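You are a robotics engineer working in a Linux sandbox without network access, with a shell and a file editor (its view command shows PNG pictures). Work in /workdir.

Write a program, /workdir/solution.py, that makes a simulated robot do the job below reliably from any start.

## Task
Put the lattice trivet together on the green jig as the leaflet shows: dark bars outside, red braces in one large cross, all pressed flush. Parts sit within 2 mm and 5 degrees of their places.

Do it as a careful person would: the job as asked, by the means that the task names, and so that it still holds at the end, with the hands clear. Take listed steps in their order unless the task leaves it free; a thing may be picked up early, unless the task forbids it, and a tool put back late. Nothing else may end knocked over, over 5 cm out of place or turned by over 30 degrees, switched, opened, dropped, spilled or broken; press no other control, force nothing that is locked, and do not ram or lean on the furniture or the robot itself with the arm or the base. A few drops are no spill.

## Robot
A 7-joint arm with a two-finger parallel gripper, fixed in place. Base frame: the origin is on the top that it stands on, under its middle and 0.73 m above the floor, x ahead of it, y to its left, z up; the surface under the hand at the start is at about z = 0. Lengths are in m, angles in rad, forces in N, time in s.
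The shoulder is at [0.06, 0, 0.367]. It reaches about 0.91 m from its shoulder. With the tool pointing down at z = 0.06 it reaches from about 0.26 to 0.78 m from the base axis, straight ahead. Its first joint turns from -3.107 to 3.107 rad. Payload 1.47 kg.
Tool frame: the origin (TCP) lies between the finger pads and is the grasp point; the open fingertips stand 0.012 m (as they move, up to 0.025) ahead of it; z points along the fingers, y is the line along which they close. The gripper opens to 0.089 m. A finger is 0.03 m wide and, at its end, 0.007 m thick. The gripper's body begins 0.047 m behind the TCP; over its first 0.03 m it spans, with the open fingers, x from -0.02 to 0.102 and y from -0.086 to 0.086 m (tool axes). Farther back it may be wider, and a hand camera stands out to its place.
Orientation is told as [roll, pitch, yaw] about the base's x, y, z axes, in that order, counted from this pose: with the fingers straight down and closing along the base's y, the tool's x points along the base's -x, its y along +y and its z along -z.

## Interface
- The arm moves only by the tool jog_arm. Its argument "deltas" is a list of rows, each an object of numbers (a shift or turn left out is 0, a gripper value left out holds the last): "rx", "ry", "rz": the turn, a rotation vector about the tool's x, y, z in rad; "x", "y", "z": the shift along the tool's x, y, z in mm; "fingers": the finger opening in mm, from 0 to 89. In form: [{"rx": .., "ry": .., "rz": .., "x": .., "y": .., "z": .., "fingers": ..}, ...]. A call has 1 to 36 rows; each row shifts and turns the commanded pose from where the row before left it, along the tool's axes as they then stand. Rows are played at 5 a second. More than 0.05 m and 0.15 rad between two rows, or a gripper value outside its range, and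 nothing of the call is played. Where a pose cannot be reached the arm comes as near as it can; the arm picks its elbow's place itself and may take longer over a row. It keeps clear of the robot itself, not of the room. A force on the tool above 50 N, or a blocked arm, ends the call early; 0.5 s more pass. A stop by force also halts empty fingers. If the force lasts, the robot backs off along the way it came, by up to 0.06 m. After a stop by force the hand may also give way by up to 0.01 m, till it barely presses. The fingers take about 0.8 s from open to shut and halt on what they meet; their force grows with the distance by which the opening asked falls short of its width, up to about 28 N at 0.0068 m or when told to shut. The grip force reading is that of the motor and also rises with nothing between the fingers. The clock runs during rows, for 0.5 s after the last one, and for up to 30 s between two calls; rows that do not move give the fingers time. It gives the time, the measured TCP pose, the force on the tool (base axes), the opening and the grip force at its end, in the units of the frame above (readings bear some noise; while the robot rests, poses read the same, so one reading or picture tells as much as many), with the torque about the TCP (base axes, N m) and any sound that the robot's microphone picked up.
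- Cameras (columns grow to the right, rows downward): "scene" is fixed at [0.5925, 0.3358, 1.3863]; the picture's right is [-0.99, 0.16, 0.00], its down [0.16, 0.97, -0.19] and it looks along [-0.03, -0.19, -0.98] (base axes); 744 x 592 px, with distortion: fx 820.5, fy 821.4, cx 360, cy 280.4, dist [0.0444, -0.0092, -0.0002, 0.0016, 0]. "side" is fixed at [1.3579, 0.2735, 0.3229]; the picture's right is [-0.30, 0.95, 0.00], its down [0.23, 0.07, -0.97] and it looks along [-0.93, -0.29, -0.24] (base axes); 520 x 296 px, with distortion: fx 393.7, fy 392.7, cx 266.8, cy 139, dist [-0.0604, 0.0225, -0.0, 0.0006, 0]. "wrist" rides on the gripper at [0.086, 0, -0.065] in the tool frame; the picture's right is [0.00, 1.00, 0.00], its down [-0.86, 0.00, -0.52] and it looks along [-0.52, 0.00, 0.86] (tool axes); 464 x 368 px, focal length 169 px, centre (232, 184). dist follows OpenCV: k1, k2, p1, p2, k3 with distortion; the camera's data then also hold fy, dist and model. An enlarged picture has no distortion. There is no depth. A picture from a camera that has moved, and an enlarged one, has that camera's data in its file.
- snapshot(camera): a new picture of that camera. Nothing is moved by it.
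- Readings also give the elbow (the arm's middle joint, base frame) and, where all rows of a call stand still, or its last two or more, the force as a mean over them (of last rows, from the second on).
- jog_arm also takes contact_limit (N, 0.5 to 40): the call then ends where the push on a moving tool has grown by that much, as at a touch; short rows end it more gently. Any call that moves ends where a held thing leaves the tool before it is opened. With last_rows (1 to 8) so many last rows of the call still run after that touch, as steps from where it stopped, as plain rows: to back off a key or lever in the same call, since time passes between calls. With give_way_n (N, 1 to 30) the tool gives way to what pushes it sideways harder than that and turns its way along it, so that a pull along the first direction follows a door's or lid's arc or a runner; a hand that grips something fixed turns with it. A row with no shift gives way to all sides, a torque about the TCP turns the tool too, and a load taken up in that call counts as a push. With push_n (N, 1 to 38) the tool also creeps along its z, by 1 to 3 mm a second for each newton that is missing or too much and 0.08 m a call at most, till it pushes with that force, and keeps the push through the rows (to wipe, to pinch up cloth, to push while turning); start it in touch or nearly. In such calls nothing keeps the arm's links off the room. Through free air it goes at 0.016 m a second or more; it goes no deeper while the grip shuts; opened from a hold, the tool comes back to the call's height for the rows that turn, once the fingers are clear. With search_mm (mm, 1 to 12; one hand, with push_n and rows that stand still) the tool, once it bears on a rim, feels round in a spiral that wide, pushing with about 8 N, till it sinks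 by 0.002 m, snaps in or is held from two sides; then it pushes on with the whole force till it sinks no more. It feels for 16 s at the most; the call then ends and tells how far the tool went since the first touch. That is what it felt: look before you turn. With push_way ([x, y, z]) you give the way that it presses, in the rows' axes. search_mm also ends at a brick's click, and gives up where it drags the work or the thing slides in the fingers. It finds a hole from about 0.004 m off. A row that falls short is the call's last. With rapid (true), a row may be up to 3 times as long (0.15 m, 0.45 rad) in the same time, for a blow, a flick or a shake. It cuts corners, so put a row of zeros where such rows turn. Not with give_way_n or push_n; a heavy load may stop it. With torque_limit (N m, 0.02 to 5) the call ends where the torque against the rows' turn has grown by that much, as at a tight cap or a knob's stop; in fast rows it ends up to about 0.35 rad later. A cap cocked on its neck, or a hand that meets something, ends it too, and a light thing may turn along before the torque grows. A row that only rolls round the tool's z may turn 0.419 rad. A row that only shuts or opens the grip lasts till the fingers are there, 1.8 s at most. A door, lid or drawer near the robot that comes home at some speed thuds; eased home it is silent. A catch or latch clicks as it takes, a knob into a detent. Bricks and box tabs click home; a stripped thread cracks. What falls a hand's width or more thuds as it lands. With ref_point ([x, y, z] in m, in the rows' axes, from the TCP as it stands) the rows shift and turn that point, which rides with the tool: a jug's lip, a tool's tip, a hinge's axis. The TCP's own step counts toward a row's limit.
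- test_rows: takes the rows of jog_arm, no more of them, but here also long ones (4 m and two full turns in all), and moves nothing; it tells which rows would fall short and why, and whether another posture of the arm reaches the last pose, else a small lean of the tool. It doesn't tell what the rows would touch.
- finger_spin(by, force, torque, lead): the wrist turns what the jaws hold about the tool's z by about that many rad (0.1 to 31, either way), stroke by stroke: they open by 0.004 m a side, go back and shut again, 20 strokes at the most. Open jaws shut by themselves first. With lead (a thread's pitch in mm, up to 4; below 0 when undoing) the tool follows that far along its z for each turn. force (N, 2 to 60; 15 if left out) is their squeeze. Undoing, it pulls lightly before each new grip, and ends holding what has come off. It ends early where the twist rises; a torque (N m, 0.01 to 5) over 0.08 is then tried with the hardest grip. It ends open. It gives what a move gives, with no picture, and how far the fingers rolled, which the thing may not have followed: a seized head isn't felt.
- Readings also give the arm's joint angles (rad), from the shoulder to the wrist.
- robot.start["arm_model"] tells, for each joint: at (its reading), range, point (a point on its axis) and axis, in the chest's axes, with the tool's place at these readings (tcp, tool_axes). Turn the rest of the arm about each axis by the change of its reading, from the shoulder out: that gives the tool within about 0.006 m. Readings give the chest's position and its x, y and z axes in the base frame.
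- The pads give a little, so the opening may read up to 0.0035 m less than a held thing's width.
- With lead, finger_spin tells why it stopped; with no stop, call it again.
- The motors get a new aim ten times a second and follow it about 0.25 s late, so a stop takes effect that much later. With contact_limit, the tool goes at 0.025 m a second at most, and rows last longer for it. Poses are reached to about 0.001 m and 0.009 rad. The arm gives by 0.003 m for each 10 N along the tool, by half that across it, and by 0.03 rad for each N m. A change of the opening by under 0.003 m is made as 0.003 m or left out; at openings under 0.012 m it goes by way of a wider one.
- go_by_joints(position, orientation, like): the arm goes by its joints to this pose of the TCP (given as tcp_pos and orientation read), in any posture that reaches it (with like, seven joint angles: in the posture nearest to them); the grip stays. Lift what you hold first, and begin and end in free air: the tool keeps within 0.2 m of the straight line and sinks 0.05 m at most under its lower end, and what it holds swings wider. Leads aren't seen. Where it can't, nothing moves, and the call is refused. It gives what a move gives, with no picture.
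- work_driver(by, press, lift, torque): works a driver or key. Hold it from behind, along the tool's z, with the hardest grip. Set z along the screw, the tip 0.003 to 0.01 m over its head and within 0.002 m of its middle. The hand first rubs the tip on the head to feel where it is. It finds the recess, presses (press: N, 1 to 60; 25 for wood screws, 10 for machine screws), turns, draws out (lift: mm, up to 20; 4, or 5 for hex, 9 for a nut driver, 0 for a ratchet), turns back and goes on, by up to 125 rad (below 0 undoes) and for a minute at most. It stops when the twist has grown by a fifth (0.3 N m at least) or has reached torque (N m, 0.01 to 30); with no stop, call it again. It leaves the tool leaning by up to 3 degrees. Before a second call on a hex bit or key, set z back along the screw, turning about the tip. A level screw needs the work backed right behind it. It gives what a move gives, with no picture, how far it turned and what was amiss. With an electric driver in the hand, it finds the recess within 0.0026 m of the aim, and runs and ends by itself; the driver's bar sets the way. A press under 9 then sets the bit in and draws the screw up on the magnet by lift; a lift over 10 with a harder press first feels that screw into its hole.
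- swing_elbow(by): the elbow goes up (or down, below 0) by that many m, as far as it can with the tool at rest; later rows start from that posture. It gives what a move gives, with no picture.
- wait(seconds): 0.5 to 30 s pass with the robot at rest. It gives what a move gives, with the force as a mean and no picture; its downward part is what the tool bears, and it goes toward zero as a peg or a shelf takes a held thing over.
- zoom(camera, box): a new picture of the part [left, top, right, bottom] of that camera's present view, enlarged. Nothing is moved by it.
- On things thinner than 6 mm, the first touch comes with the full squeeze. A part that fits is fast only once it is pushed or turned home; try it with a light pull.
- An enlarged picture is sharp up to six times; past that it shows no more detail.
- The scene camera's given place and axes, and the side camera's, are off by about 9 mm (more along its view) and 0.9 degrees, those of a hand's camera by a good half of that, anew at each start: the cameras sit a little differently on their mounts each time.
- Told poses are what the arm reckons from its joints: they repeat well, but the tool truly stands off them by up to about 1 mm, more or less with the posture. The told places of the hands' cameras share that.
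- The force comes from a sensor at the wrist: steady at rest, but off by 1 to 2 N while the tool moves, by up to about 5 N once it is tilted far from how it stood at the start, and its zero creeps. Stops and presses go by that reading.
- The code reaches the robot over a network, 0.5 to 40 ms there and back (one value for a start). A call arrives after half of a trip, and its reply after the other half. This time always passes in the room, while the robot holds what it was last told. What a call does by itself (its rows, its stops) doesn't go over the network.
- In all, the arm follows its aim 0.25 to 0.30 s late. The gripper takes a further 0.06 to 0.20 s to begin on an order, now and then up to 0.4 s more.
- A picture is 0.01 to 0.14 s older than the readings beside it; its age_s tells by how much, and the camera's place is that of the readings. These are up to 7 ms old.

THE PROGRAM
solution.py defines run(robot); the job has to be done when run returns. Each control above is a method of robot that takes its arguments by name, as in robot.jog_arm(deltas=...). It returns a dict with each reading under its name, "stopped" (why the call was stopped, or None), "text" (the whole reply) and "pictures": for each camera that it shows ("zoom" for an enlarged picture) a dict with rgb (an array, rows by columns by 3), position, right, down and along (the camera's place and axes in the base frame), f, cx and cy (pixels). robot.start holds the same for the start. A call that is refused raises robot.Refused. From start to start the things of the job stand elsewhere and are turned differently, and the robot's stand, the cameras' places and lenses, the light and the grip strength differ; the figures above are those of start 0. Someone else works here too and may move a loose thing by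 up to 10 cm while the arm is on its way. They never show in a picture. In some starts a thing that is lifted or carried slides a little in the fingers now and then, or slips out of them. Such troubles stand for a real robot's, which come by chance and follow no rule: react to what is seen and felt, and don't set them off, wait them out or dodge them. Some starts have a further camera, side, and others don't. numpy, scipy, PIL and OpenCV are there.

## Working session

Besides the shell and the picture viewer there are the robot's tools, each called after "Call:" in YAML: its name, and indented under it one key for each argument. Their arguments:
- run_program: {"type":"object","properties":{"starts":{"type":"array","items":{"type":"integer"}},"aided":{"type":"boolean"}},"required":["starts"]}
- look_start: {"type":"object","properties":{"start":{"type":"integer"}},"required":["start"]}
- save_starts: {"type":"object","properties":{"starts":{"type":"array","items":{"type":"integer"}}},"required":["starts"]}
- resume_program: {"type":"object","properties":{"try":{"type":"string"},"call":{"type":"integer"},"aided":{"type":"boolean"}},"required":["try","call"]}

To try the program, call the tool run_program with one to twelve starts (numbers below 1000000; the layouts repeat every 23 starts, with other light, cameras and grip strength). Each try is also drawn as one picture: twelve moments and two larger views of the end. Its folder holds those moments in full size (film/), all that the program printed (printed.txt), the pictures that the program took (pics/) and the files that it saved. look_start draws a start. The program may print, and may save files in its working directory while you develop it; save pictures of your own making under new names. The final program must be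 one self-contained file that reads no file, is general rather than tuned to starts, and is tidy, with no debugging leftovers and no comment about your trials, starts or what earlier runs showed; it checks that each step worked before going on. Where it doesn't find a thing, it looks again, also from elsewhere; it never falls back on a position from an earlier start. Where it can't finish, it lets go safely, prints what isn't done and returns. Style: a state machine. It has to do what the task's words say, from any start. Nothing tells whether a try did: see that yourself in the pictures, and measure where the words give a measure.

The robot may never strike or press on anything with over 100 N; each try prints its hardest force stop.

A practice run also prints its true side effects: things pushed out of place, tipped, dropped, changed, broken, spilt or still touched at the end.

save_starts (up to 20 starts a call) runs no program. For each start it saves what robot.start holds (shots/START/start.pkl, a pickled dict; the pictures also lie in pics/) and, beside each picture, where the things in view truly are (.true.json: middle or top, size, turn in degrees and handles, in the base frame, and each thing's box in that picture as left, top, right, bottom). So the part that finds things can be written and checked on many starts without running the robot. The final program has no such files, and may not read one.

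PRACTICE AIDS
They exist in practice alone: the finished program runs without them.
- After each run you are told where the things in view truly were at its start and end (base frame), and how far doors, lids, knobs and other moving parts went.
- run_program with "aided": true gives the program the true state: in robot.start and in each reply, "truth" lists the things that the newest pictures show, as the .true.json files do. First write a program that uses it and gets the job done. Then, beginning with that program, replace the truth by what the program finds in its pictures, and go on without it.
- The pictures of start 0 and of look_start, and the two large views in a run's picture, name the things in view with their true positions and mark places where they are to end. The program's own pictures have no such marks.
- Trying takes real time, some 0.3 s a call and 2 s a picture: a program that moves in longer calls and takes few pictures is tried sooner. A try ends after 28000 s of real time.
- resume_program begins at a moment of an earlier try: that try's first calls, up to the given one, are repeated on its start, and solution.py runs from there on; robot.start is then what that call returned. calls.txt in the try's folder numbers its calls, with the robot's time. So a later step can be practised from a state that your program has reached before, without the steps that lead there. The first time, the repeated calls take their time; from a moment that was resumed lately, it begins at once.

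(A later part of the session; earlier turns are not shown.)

View /workdir/pics/ends.png

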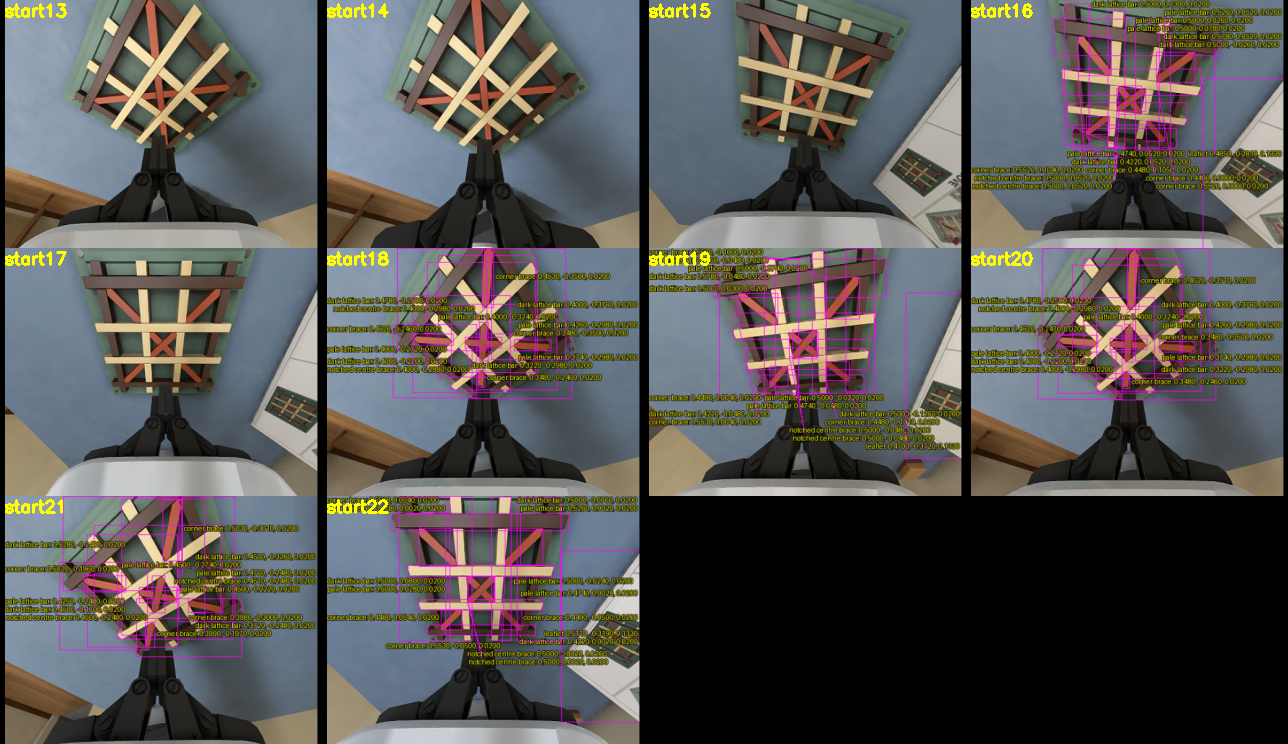

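View /workdir/runs/045_start17/film.png

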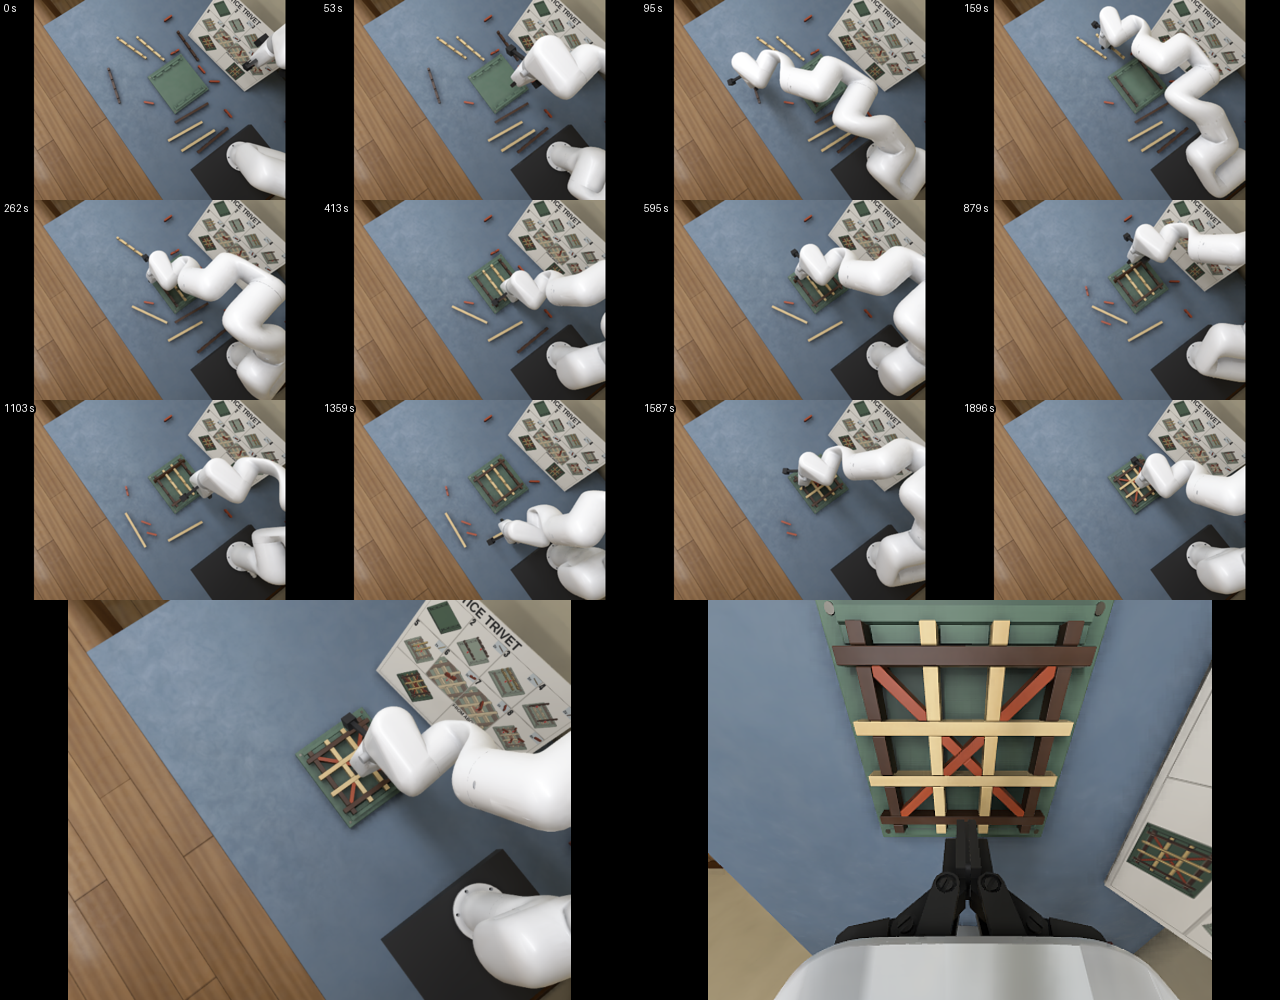

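```bash
cd /workdir && cmp solution.py final_v1.py && echo same && wc -l solution.py && python3 lint.py; python3 -m py_compile solution.py && echo compiled; grep -nE "open\(|truth|pickle|imwrite|np\.save|np\.load|\.json|start [0-9]|trial|TODO|debug" solution.py | head -20; ls; ls -d */ | head -40
```

```text
same
1916 solution.py
unread attrs set()
[]
["print(f'Setback: {setback}.')", "print('The trivet is put together.' if self.is_flush else 'Not done: the lattice is not flush.')", "print('Not done:', ', '.join(step.name for step in self.steps[len(self.bench.placed):]) or 'moving clear')"]
compiled
C0.pkl
__pycache__
base.py
build.py
cal.pkl
cal0.py
cal1.py
cal2.py
colours.pkl
dev_a.py
dev_b.py
dev_c.py
dev_common.py
dev_d.py
e.py
ed.py
ends.py
final_v1.py
geo.py
l2.sh
lg.sh
lib.py
lint.py
mont.py
pics
runs
shots
show.py
sm.py
solution.py
src
src_bak3
src_bak4
src_bak5
src_bak6
src_bak7
src_bak8
st_grasp.py
st_rake.py
start0
t.py
t10.py
t11.py
t12.py
t13.py
t14.py
t15.py
t16.py
t17.py
t18.py
t19.py
t2.py
t20.py
t3.py
t30.py
t31.py
t32.py
t4.py
t5.py
t6.py
t7.py
t8.py
t9.py
tail_cycle.py
tail_drag.py
tail_drop.py
tail_drop2.py
tail_lift.py
tail_mend.py
tail_one.py
tail_roll.py
tail_stuck.py
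tail_untwist.py
__pycache__/
pics/
runs/
shots/
src/
src_bak3/
src_bak4/
src_bak5/
src_bak6/
src_bak7/
src_bak8/
start0/
```

```bash
cd /workdir && sed -n 1,80p solution.py; cat l2.sh; cat sm.py | head -40
```

```text
"""Put the lattice trivet together on the green jig, in the order of the leaflet.

The job is a state machine (class Job). Its plain way is
    calibrate -> survey -> choose -> inspect -> take -> insert -> press -> choose ... -> press_all -> finish.
The other states deal with parts that are missing, hemmed in, dropped or lying the wrong way up.
A step that has not worked raises Setback, which leads to the state recover.

Lengths are in mm and poses are 4x4 matrices in the base frame. A part's frame
lies at its middle, with x along it and z toward its notches. The jig's frame
lies on the middle of its plate, with x along the lower bars.
"""
import re
from contextlib import suppress
from dataclasses import dataclass
from functools import cached_property, lru_cache
from itertools import islice, product, takewhile

import cv2
import numpy as np
from scipy.ndimage import gaussian_filter1d
from scipy.spatial.transform import Rotation

PITCH = 52.0
LINES = PITCH * np.array([-1.5, -0.5, 0.5, 1.5])
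HEIGHT = 16.0
PLATE = np.array([240.0, 220.0, 12.0])
LEAFLET_WIDTH, LEAFLET_LENGTH, LEAFLET_SLOPE = 425.0, 305.0, np.radians(60)
SHOULDER = np.array([60.0, 0.0, 367.0])
DOWN = np.diag([1.0, -1.0, -1.0, 1.0])
HALF_TURN = np.diag([-1.0, -1.0, 1.0, 1.0])


# ---------------------------------------------------------------- geometry

def frame(xyz=(0, 0, 0), turn=(0, 0, 0)):
    pose = np.eye(4)
    pose[:3, :3] = Rotation.from_rotvec(turn).as_matrix()
    pose[:3, 3] = xyz
    return pose


def level(x, y, z, heading):
    return frame((x, y, z), (0, 0, heading))


def shifted(pose, by):
    return frame(by) @ pose


def inverse(pose):
    return np.linalg.inv(pose)


def apply(pose, points):
    return np.asarray(points, float) @ pose[:3, :3].T + pose[:3, 3]


def turn_of(pose):
    return Rotation.from_matrix(pose[:3, :3]).as_rotvec()


def heading_of(pose):
    return np.arctan2(pose[1, 0], pose[0, 0])


def wrap(angle):
    return (angle + np.pi) % (2 * np.pi) - np.pi


def norm(vectors):
    return np.linalg.norm(vectors, axis=-1)


def apart(pose, other):
    """The distance between two poses, with 0.01 rad counted as a millimetre."""
    off = inverse(pose) @ other
    return norm(off[:3, 3]) + 100 * norm(turn_of(off))


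def prism(outline, low, high, axis):
sed 's/F \[.*\] w / w /; s/M \[.*q \[/q [/; s/{.mean force.*//' runs/$1*/log.txt | cut -c1-220
import sys,glob,re
for d in sorted(glob.glob('/workdir/runs/'+sys.argv[1]+'*')):
    out=[]; n=0
    for l in open(d+'/log.txt'):
        w=l.split()
        if not w: continue
        if l.startswith('   #'):
            n=w[0]
            if w[1]=='go_' and len(out)>0: out.append('JOINTS')
            if 'stopped' in l and 'touch' not in l and ' test ' not in l and 'left the tool' not in l: out.append('\n  %s <%s>'%(n,l[l.index('stopped'):].strip()[:90]))
            m=re.search(r"'(sound[^']*|heard[^']*)': (.*?)[,}]",l)
            if m: out.append('(%s)'%m.group(2))
        elif w[0]=='STATE':
            if w[1]=='take': out.append('T'+w[2])
            elif w[1] not in ('choose','insert','press','recover','inspect','calibrate'): out.append(w[1])
        elif w[0]=='push': out.append('p')
        elif w[0]=='proud' and abs(float(w[2]))>0.8: out.append('PROUD%.1f'%float(w[2]))
        elif w[0]=='held' and w[1]=='SLID': out.append('SLID(%s %s)'%(n,' '.join(w[2:5])))
        elif not l.startswith(' ') and w[0] not in ('CHECKPOINT','The'): out.append('\n  %s [%s]'%(n,l.strip()[:80]))
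    print(d.split('/')[-1],' '.join(out))
```

```bash
cd /workdir && ls -d runs/045*; for d in runs/045*; do echo "== $d"; ls $d | tr '\n' ' '; echo; cat $d/printed.txt; done
```

```text
runs/045_start13
runs/045_start14
runs/045_start15
runs/045_start16
runs/045_start17
runs/045_start18
runs/045_start19
runs/045_start20
runs/045_start21
runs/045_start22
== runs/045_start13
calls.txt film film.png pics printed.txt solution.py 
Setback: the part is not where it was.
The trivet is put together.
== runs/045_start14
calls.txt film film.png pics printed.txt solution.py 
Setback: the part is not where it was.
The trivet is put together.
== runs/045_start15
calls.txt film film.png pics printed.txt solution.py 
The trivet is put together.
== runs/045_start16
calls.txt film film.png pics printed.txt solution.py 
Setback: the part is not where it was.
Setback: the part has slipped out of the fingers.
Setback: the part has slipped out of the fingers.
The trivet is put together.
== runs/045_start17
calls.txt film film.png pics printed.txt solution.py 
Setback: the upper dark bar is not flush.
Setback: a part cannot be gripped where it lies.
Setback: a part cannot be gripped where it lies.
Setback: the part has slipped out of the fingers.
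The trivet is put together.
== runs/045_start18
calls.txt film film.png pics printed.txt solution.py 
The trivet is put together.
== runs/045_start19
calls.txt film film.png pics printed.txt solution.py 
The trivet is put together.
== runs/045_start20
calls.txt film film.png pics printed.txt solution.py 
The trivet is put together.
== runs/045_start21
calls.txt film film.png pics printed.txt solution.py 
Setback: the part has slipped out of the fingers.
The trivet is put together.
== runs/045_start22
calls.txt film film.png pics printed.txt solution.py 
Setback: the arm did not arrive (stopped in row 6: the arm was blocked (arm near the robot's body); the commanded pose is now the measured one).
The trivet is put together.
```

Call:
run_program:
  starts: [36,37,38,40]
  aided: false

```text
start 36: the program ran to its end; ended at 933 s after 631 calls; force stops 0; side effects: none; picture: runs/046_start36/film.png
truly, at the start (base frame, m): 
truly, at the end (base frame, m): dark lattice bar middle [0.3, -0.376, 0.02], turned 180.0 degrees; dark lattice bar middle [0.378, -0.298, 0.02], turned -90.0 degrees; pale lattice bar middle [0.3, -0.272, 0.02], turned -180.0 degrees; pale lattice bar middle [0.326, -0.298, 0.02], turned -90.0 degrees; pale lattice bar middle [0.3, -0.324, 0.02], turned 0.0 degrees; pale lattice bar middle [0.274, -0.298, 0.02], turned -90.0 degrees; dark lattice bar middle [0.3, -0.22, 0.02], turned -180.0 degrees; dark lattice bar middle [0.222, -0.298, 0.02], turned -90.0 degrees; corner brace middle [0.248, -0.246, 0.02], turned -45.0 degrees; corner brace middle [0.351, -0.35, 0.02], turned -46.0 degrees; corner brace middle [0.248, -0.35, 0.02], turned 45.0 degrees; corner brace middle [0.352, -0.246, 0.02], turned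 -135.0 degrees; notched centre brace middle [0.3, -0.298, 0.02], turned 45.0 degrees; notched centre brace middle [0.3, -0.298, 0.02], turned 135.0 degrees; leaflet middle [0.335, -0.621, 0.133], turned 177.0 degrees
Setback: the part has slipped out of the fingers.
Setback: the part has slipped out of the fingers.
Setback: the part has slipped out of the fingers.
The trivet is put together.

start 37: the program ran to its end; ended at 883 s after 591 calls; force stops 0; side effects: none; picture: runs/046_start37/film.png
truly, at the start (base frame, m): 
truly, at the end (base frame, m): dark lattice bar middle [0.3, -0.22, 0.02], turned 0.0 degrees; dark lattice bar middle [0.378, -0.298, 0.02], turned -90.0 degrees; pale lattice bar middle [0.3, -0.324, 0.02], turned 180.0 degrees; pale lattice bar middle [0.326, -0.298, 0.02], turned -90.0 degrees; pale lattice bar middle [0.3, -0.272, 0.02], turned 180.0 degrees; pale lattice bar middle [0.274, -0.298, 0.02], turned -90.0 degrees; dark lattice bar middle [0.3, -0.376, 0.02], turned 180.0 degrees; dark lattice bar middle [0.222, -0.298, 0.02], turned -90.0 degrees; corner brace middle [0.249, -0.246, 0.02], turned -46.0 degrees; corner brace middle [0.352, -0.35, 0.02], turned 134.0 degrees; corner brace middle [0.248, -0.35, 0.02], turned -135.0 degrees; corner brace middle [0.352, -0.246, 0.02], turned -135.0 degrees; notched centre brace middle [0.3, -0.298, 0.02], turned 45.0 degrees; notched centre brace middle [0.3, -0.298, 0.02], turned -45.0 degrees; leaflet middle [0.332, -0.622, 0.133], turned -179.0 degrees
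Setback: the fingers did not close on the part.
The trivet is put together.

start 38: the program ran to its end; ended at 890 s after 580 calls; force stops 0; side effects: none; picture: runs/046_start38/film.png
truly, at the start (base frame, m): 
truly, at the end (base frame, m): dark lattice bar middle [0.5, 0.18, 0.02], turned 0.0 degrees; dark lattice bar middle [0.422, 0.102, 0.02], turned -90.0 degrees; pale lattice bar middle [0.5, 0.076, 0.02], turned 0.0 degrees; pale lattice bar middle [0.474, 0.102, 0.02], turned -90.0 degrees; pale lattice bar middle [0.5, 0.128, 0.02], turned 180.0 degrees; pale lattice bar middle [0.526, 0.102, 0.02], turned -90.0 degrees; dark lattice bar middle [0.5, 0.024, 0.02], turned 0.0 degrees; dark lattice bar middle [0.578, 0.102, 0.02], turned -90.0 degrees; corner brace middle [0.553, 0.154, 0.02], turned -135.0 degrees; corner brace middle [0.449, 0.05, 0.02], turned 45.0 degrees; corner brace middle [0.448, 0.154, 0.02], turned -45.0 degrees; corner brace middle [0.553, 0.05, 0.02], turned -45.0 degrees; notched centre brace middle [0.501, 0.102, 0.02], turned 45.0 degrees; notched centre brace middle [0.501, 0.102, 0.02], turned 134.0 degrees; leaflet middle [0.51, -0.223, 0.133], turned -175.0 degrees
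The trivet is put together.

start 40: the program ran to its end; ended at 1036 s after 672 calls; force stops 0; side effects: none; picture: runs/046_start40/film.png
truly, at the start (base frame, m): 
truly, at the end (base frame, m): 
The trivet is put together.
```

View /workdir/runs/046_start40/film.png

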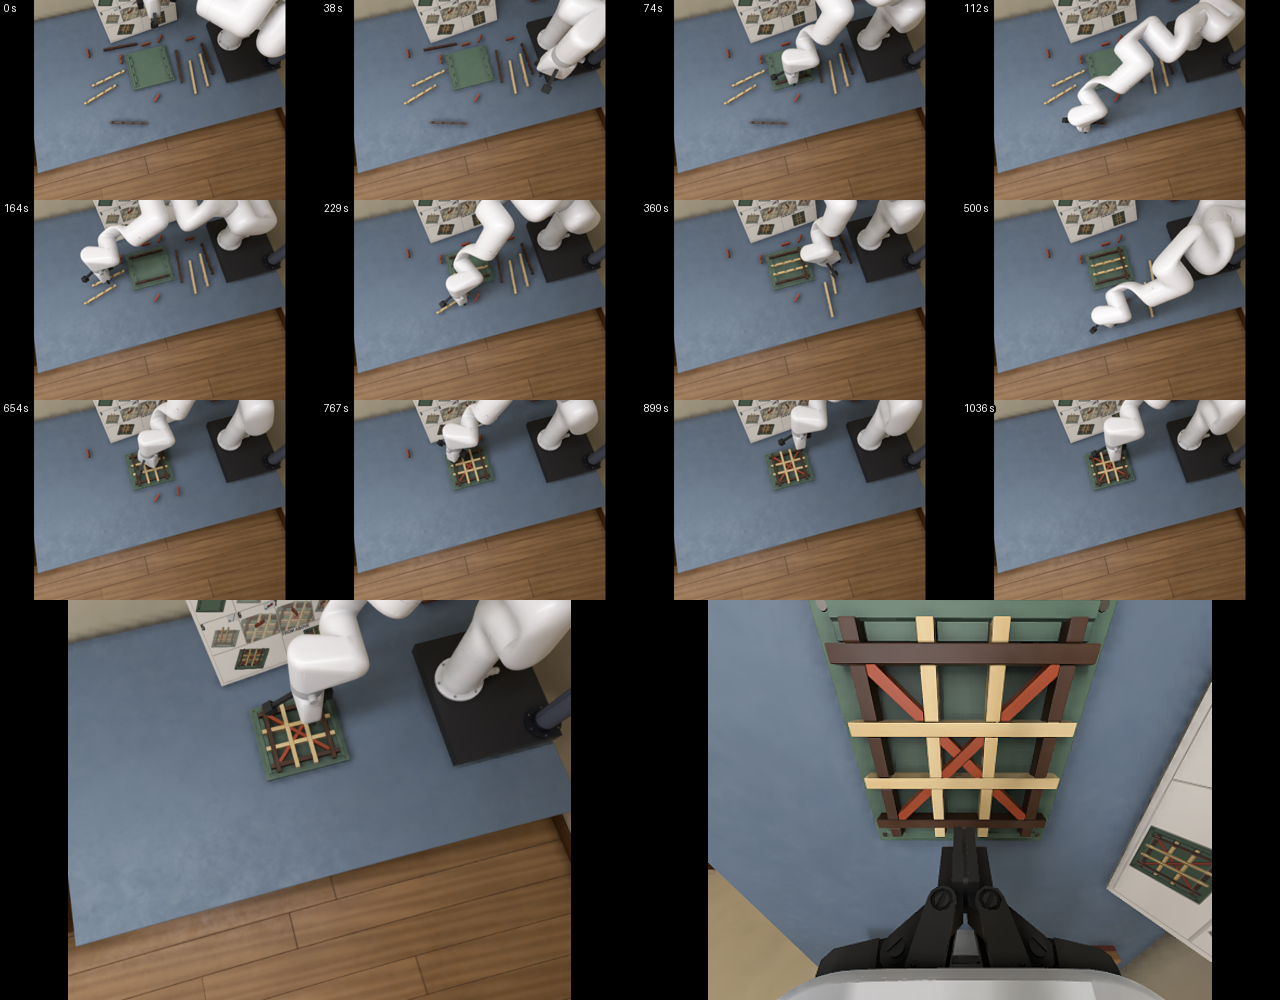

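```bash
cd /workdir && ls runs/046_start40/film; ls runs/046_start40/pics | tail -8; tail -12 runs/046_start40/calls.txt | cut -c1-200; cat ends.py
```

```text
00_0s.png
01_38s.png
02_74s.png
03_112s.png
04_164s.png
05_229s.png
06_360s.png
07_500s.png
08_654s.png
09_767s.png
10_899s.png
11_1036s.png
624_zoom.json
624_zoom.png
628_zoom.json
628_zoom.png
629_zoom.json
629_zoom.png
638_zoom.json
638_zoom.png
661 1008.8 s jog_arm
662 1010.6 s jog_arm
663 1013.9 s jog_arm
664 1015.6 s jog_arm
665 1015.7 s test_rows
666 1023.4 s jog_arm
667 1024.8 s jog_arm
668 1026.5 s jog_arm
669 1029.7 s jog_arm
670 1031.4 s jog_arm
671 1031.4 s test_rows
672 1036.4 s jog_arm
import glob,sys,cv2,numpy as np
ims=[]
for d in sorted(glob.glob(f'/workdir/runs/{sys.argv[1]}_*'),key=lambda s:int(s.split('start')[1])):
    im=cv2.imread(d+'/film.png'); h,w=im.shape[:2]
    t=cv2.resize(im[600:,700:1220],None,fx=0.62,fy=0.62,interpolation=cv2.INTER_AREA) if len(sys.argv)<3 else cv2.resize(im[600:,60:580],None,fx=0.62,fy=0.62,interpolation=cv2.INTER_AREA)
    cv2.putText(t,d.split('_')[-1],(4,16),0,0.55,(0,255,255),2); ims.append(t)
while len(ims)%4: ims.append(ims[0]*0)
cv2.imwrite('/workdir/pics/ends.png',np.vstack([np.hstack(ims[i:i+4]) for i in range(0,len(ims),4)]))
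```

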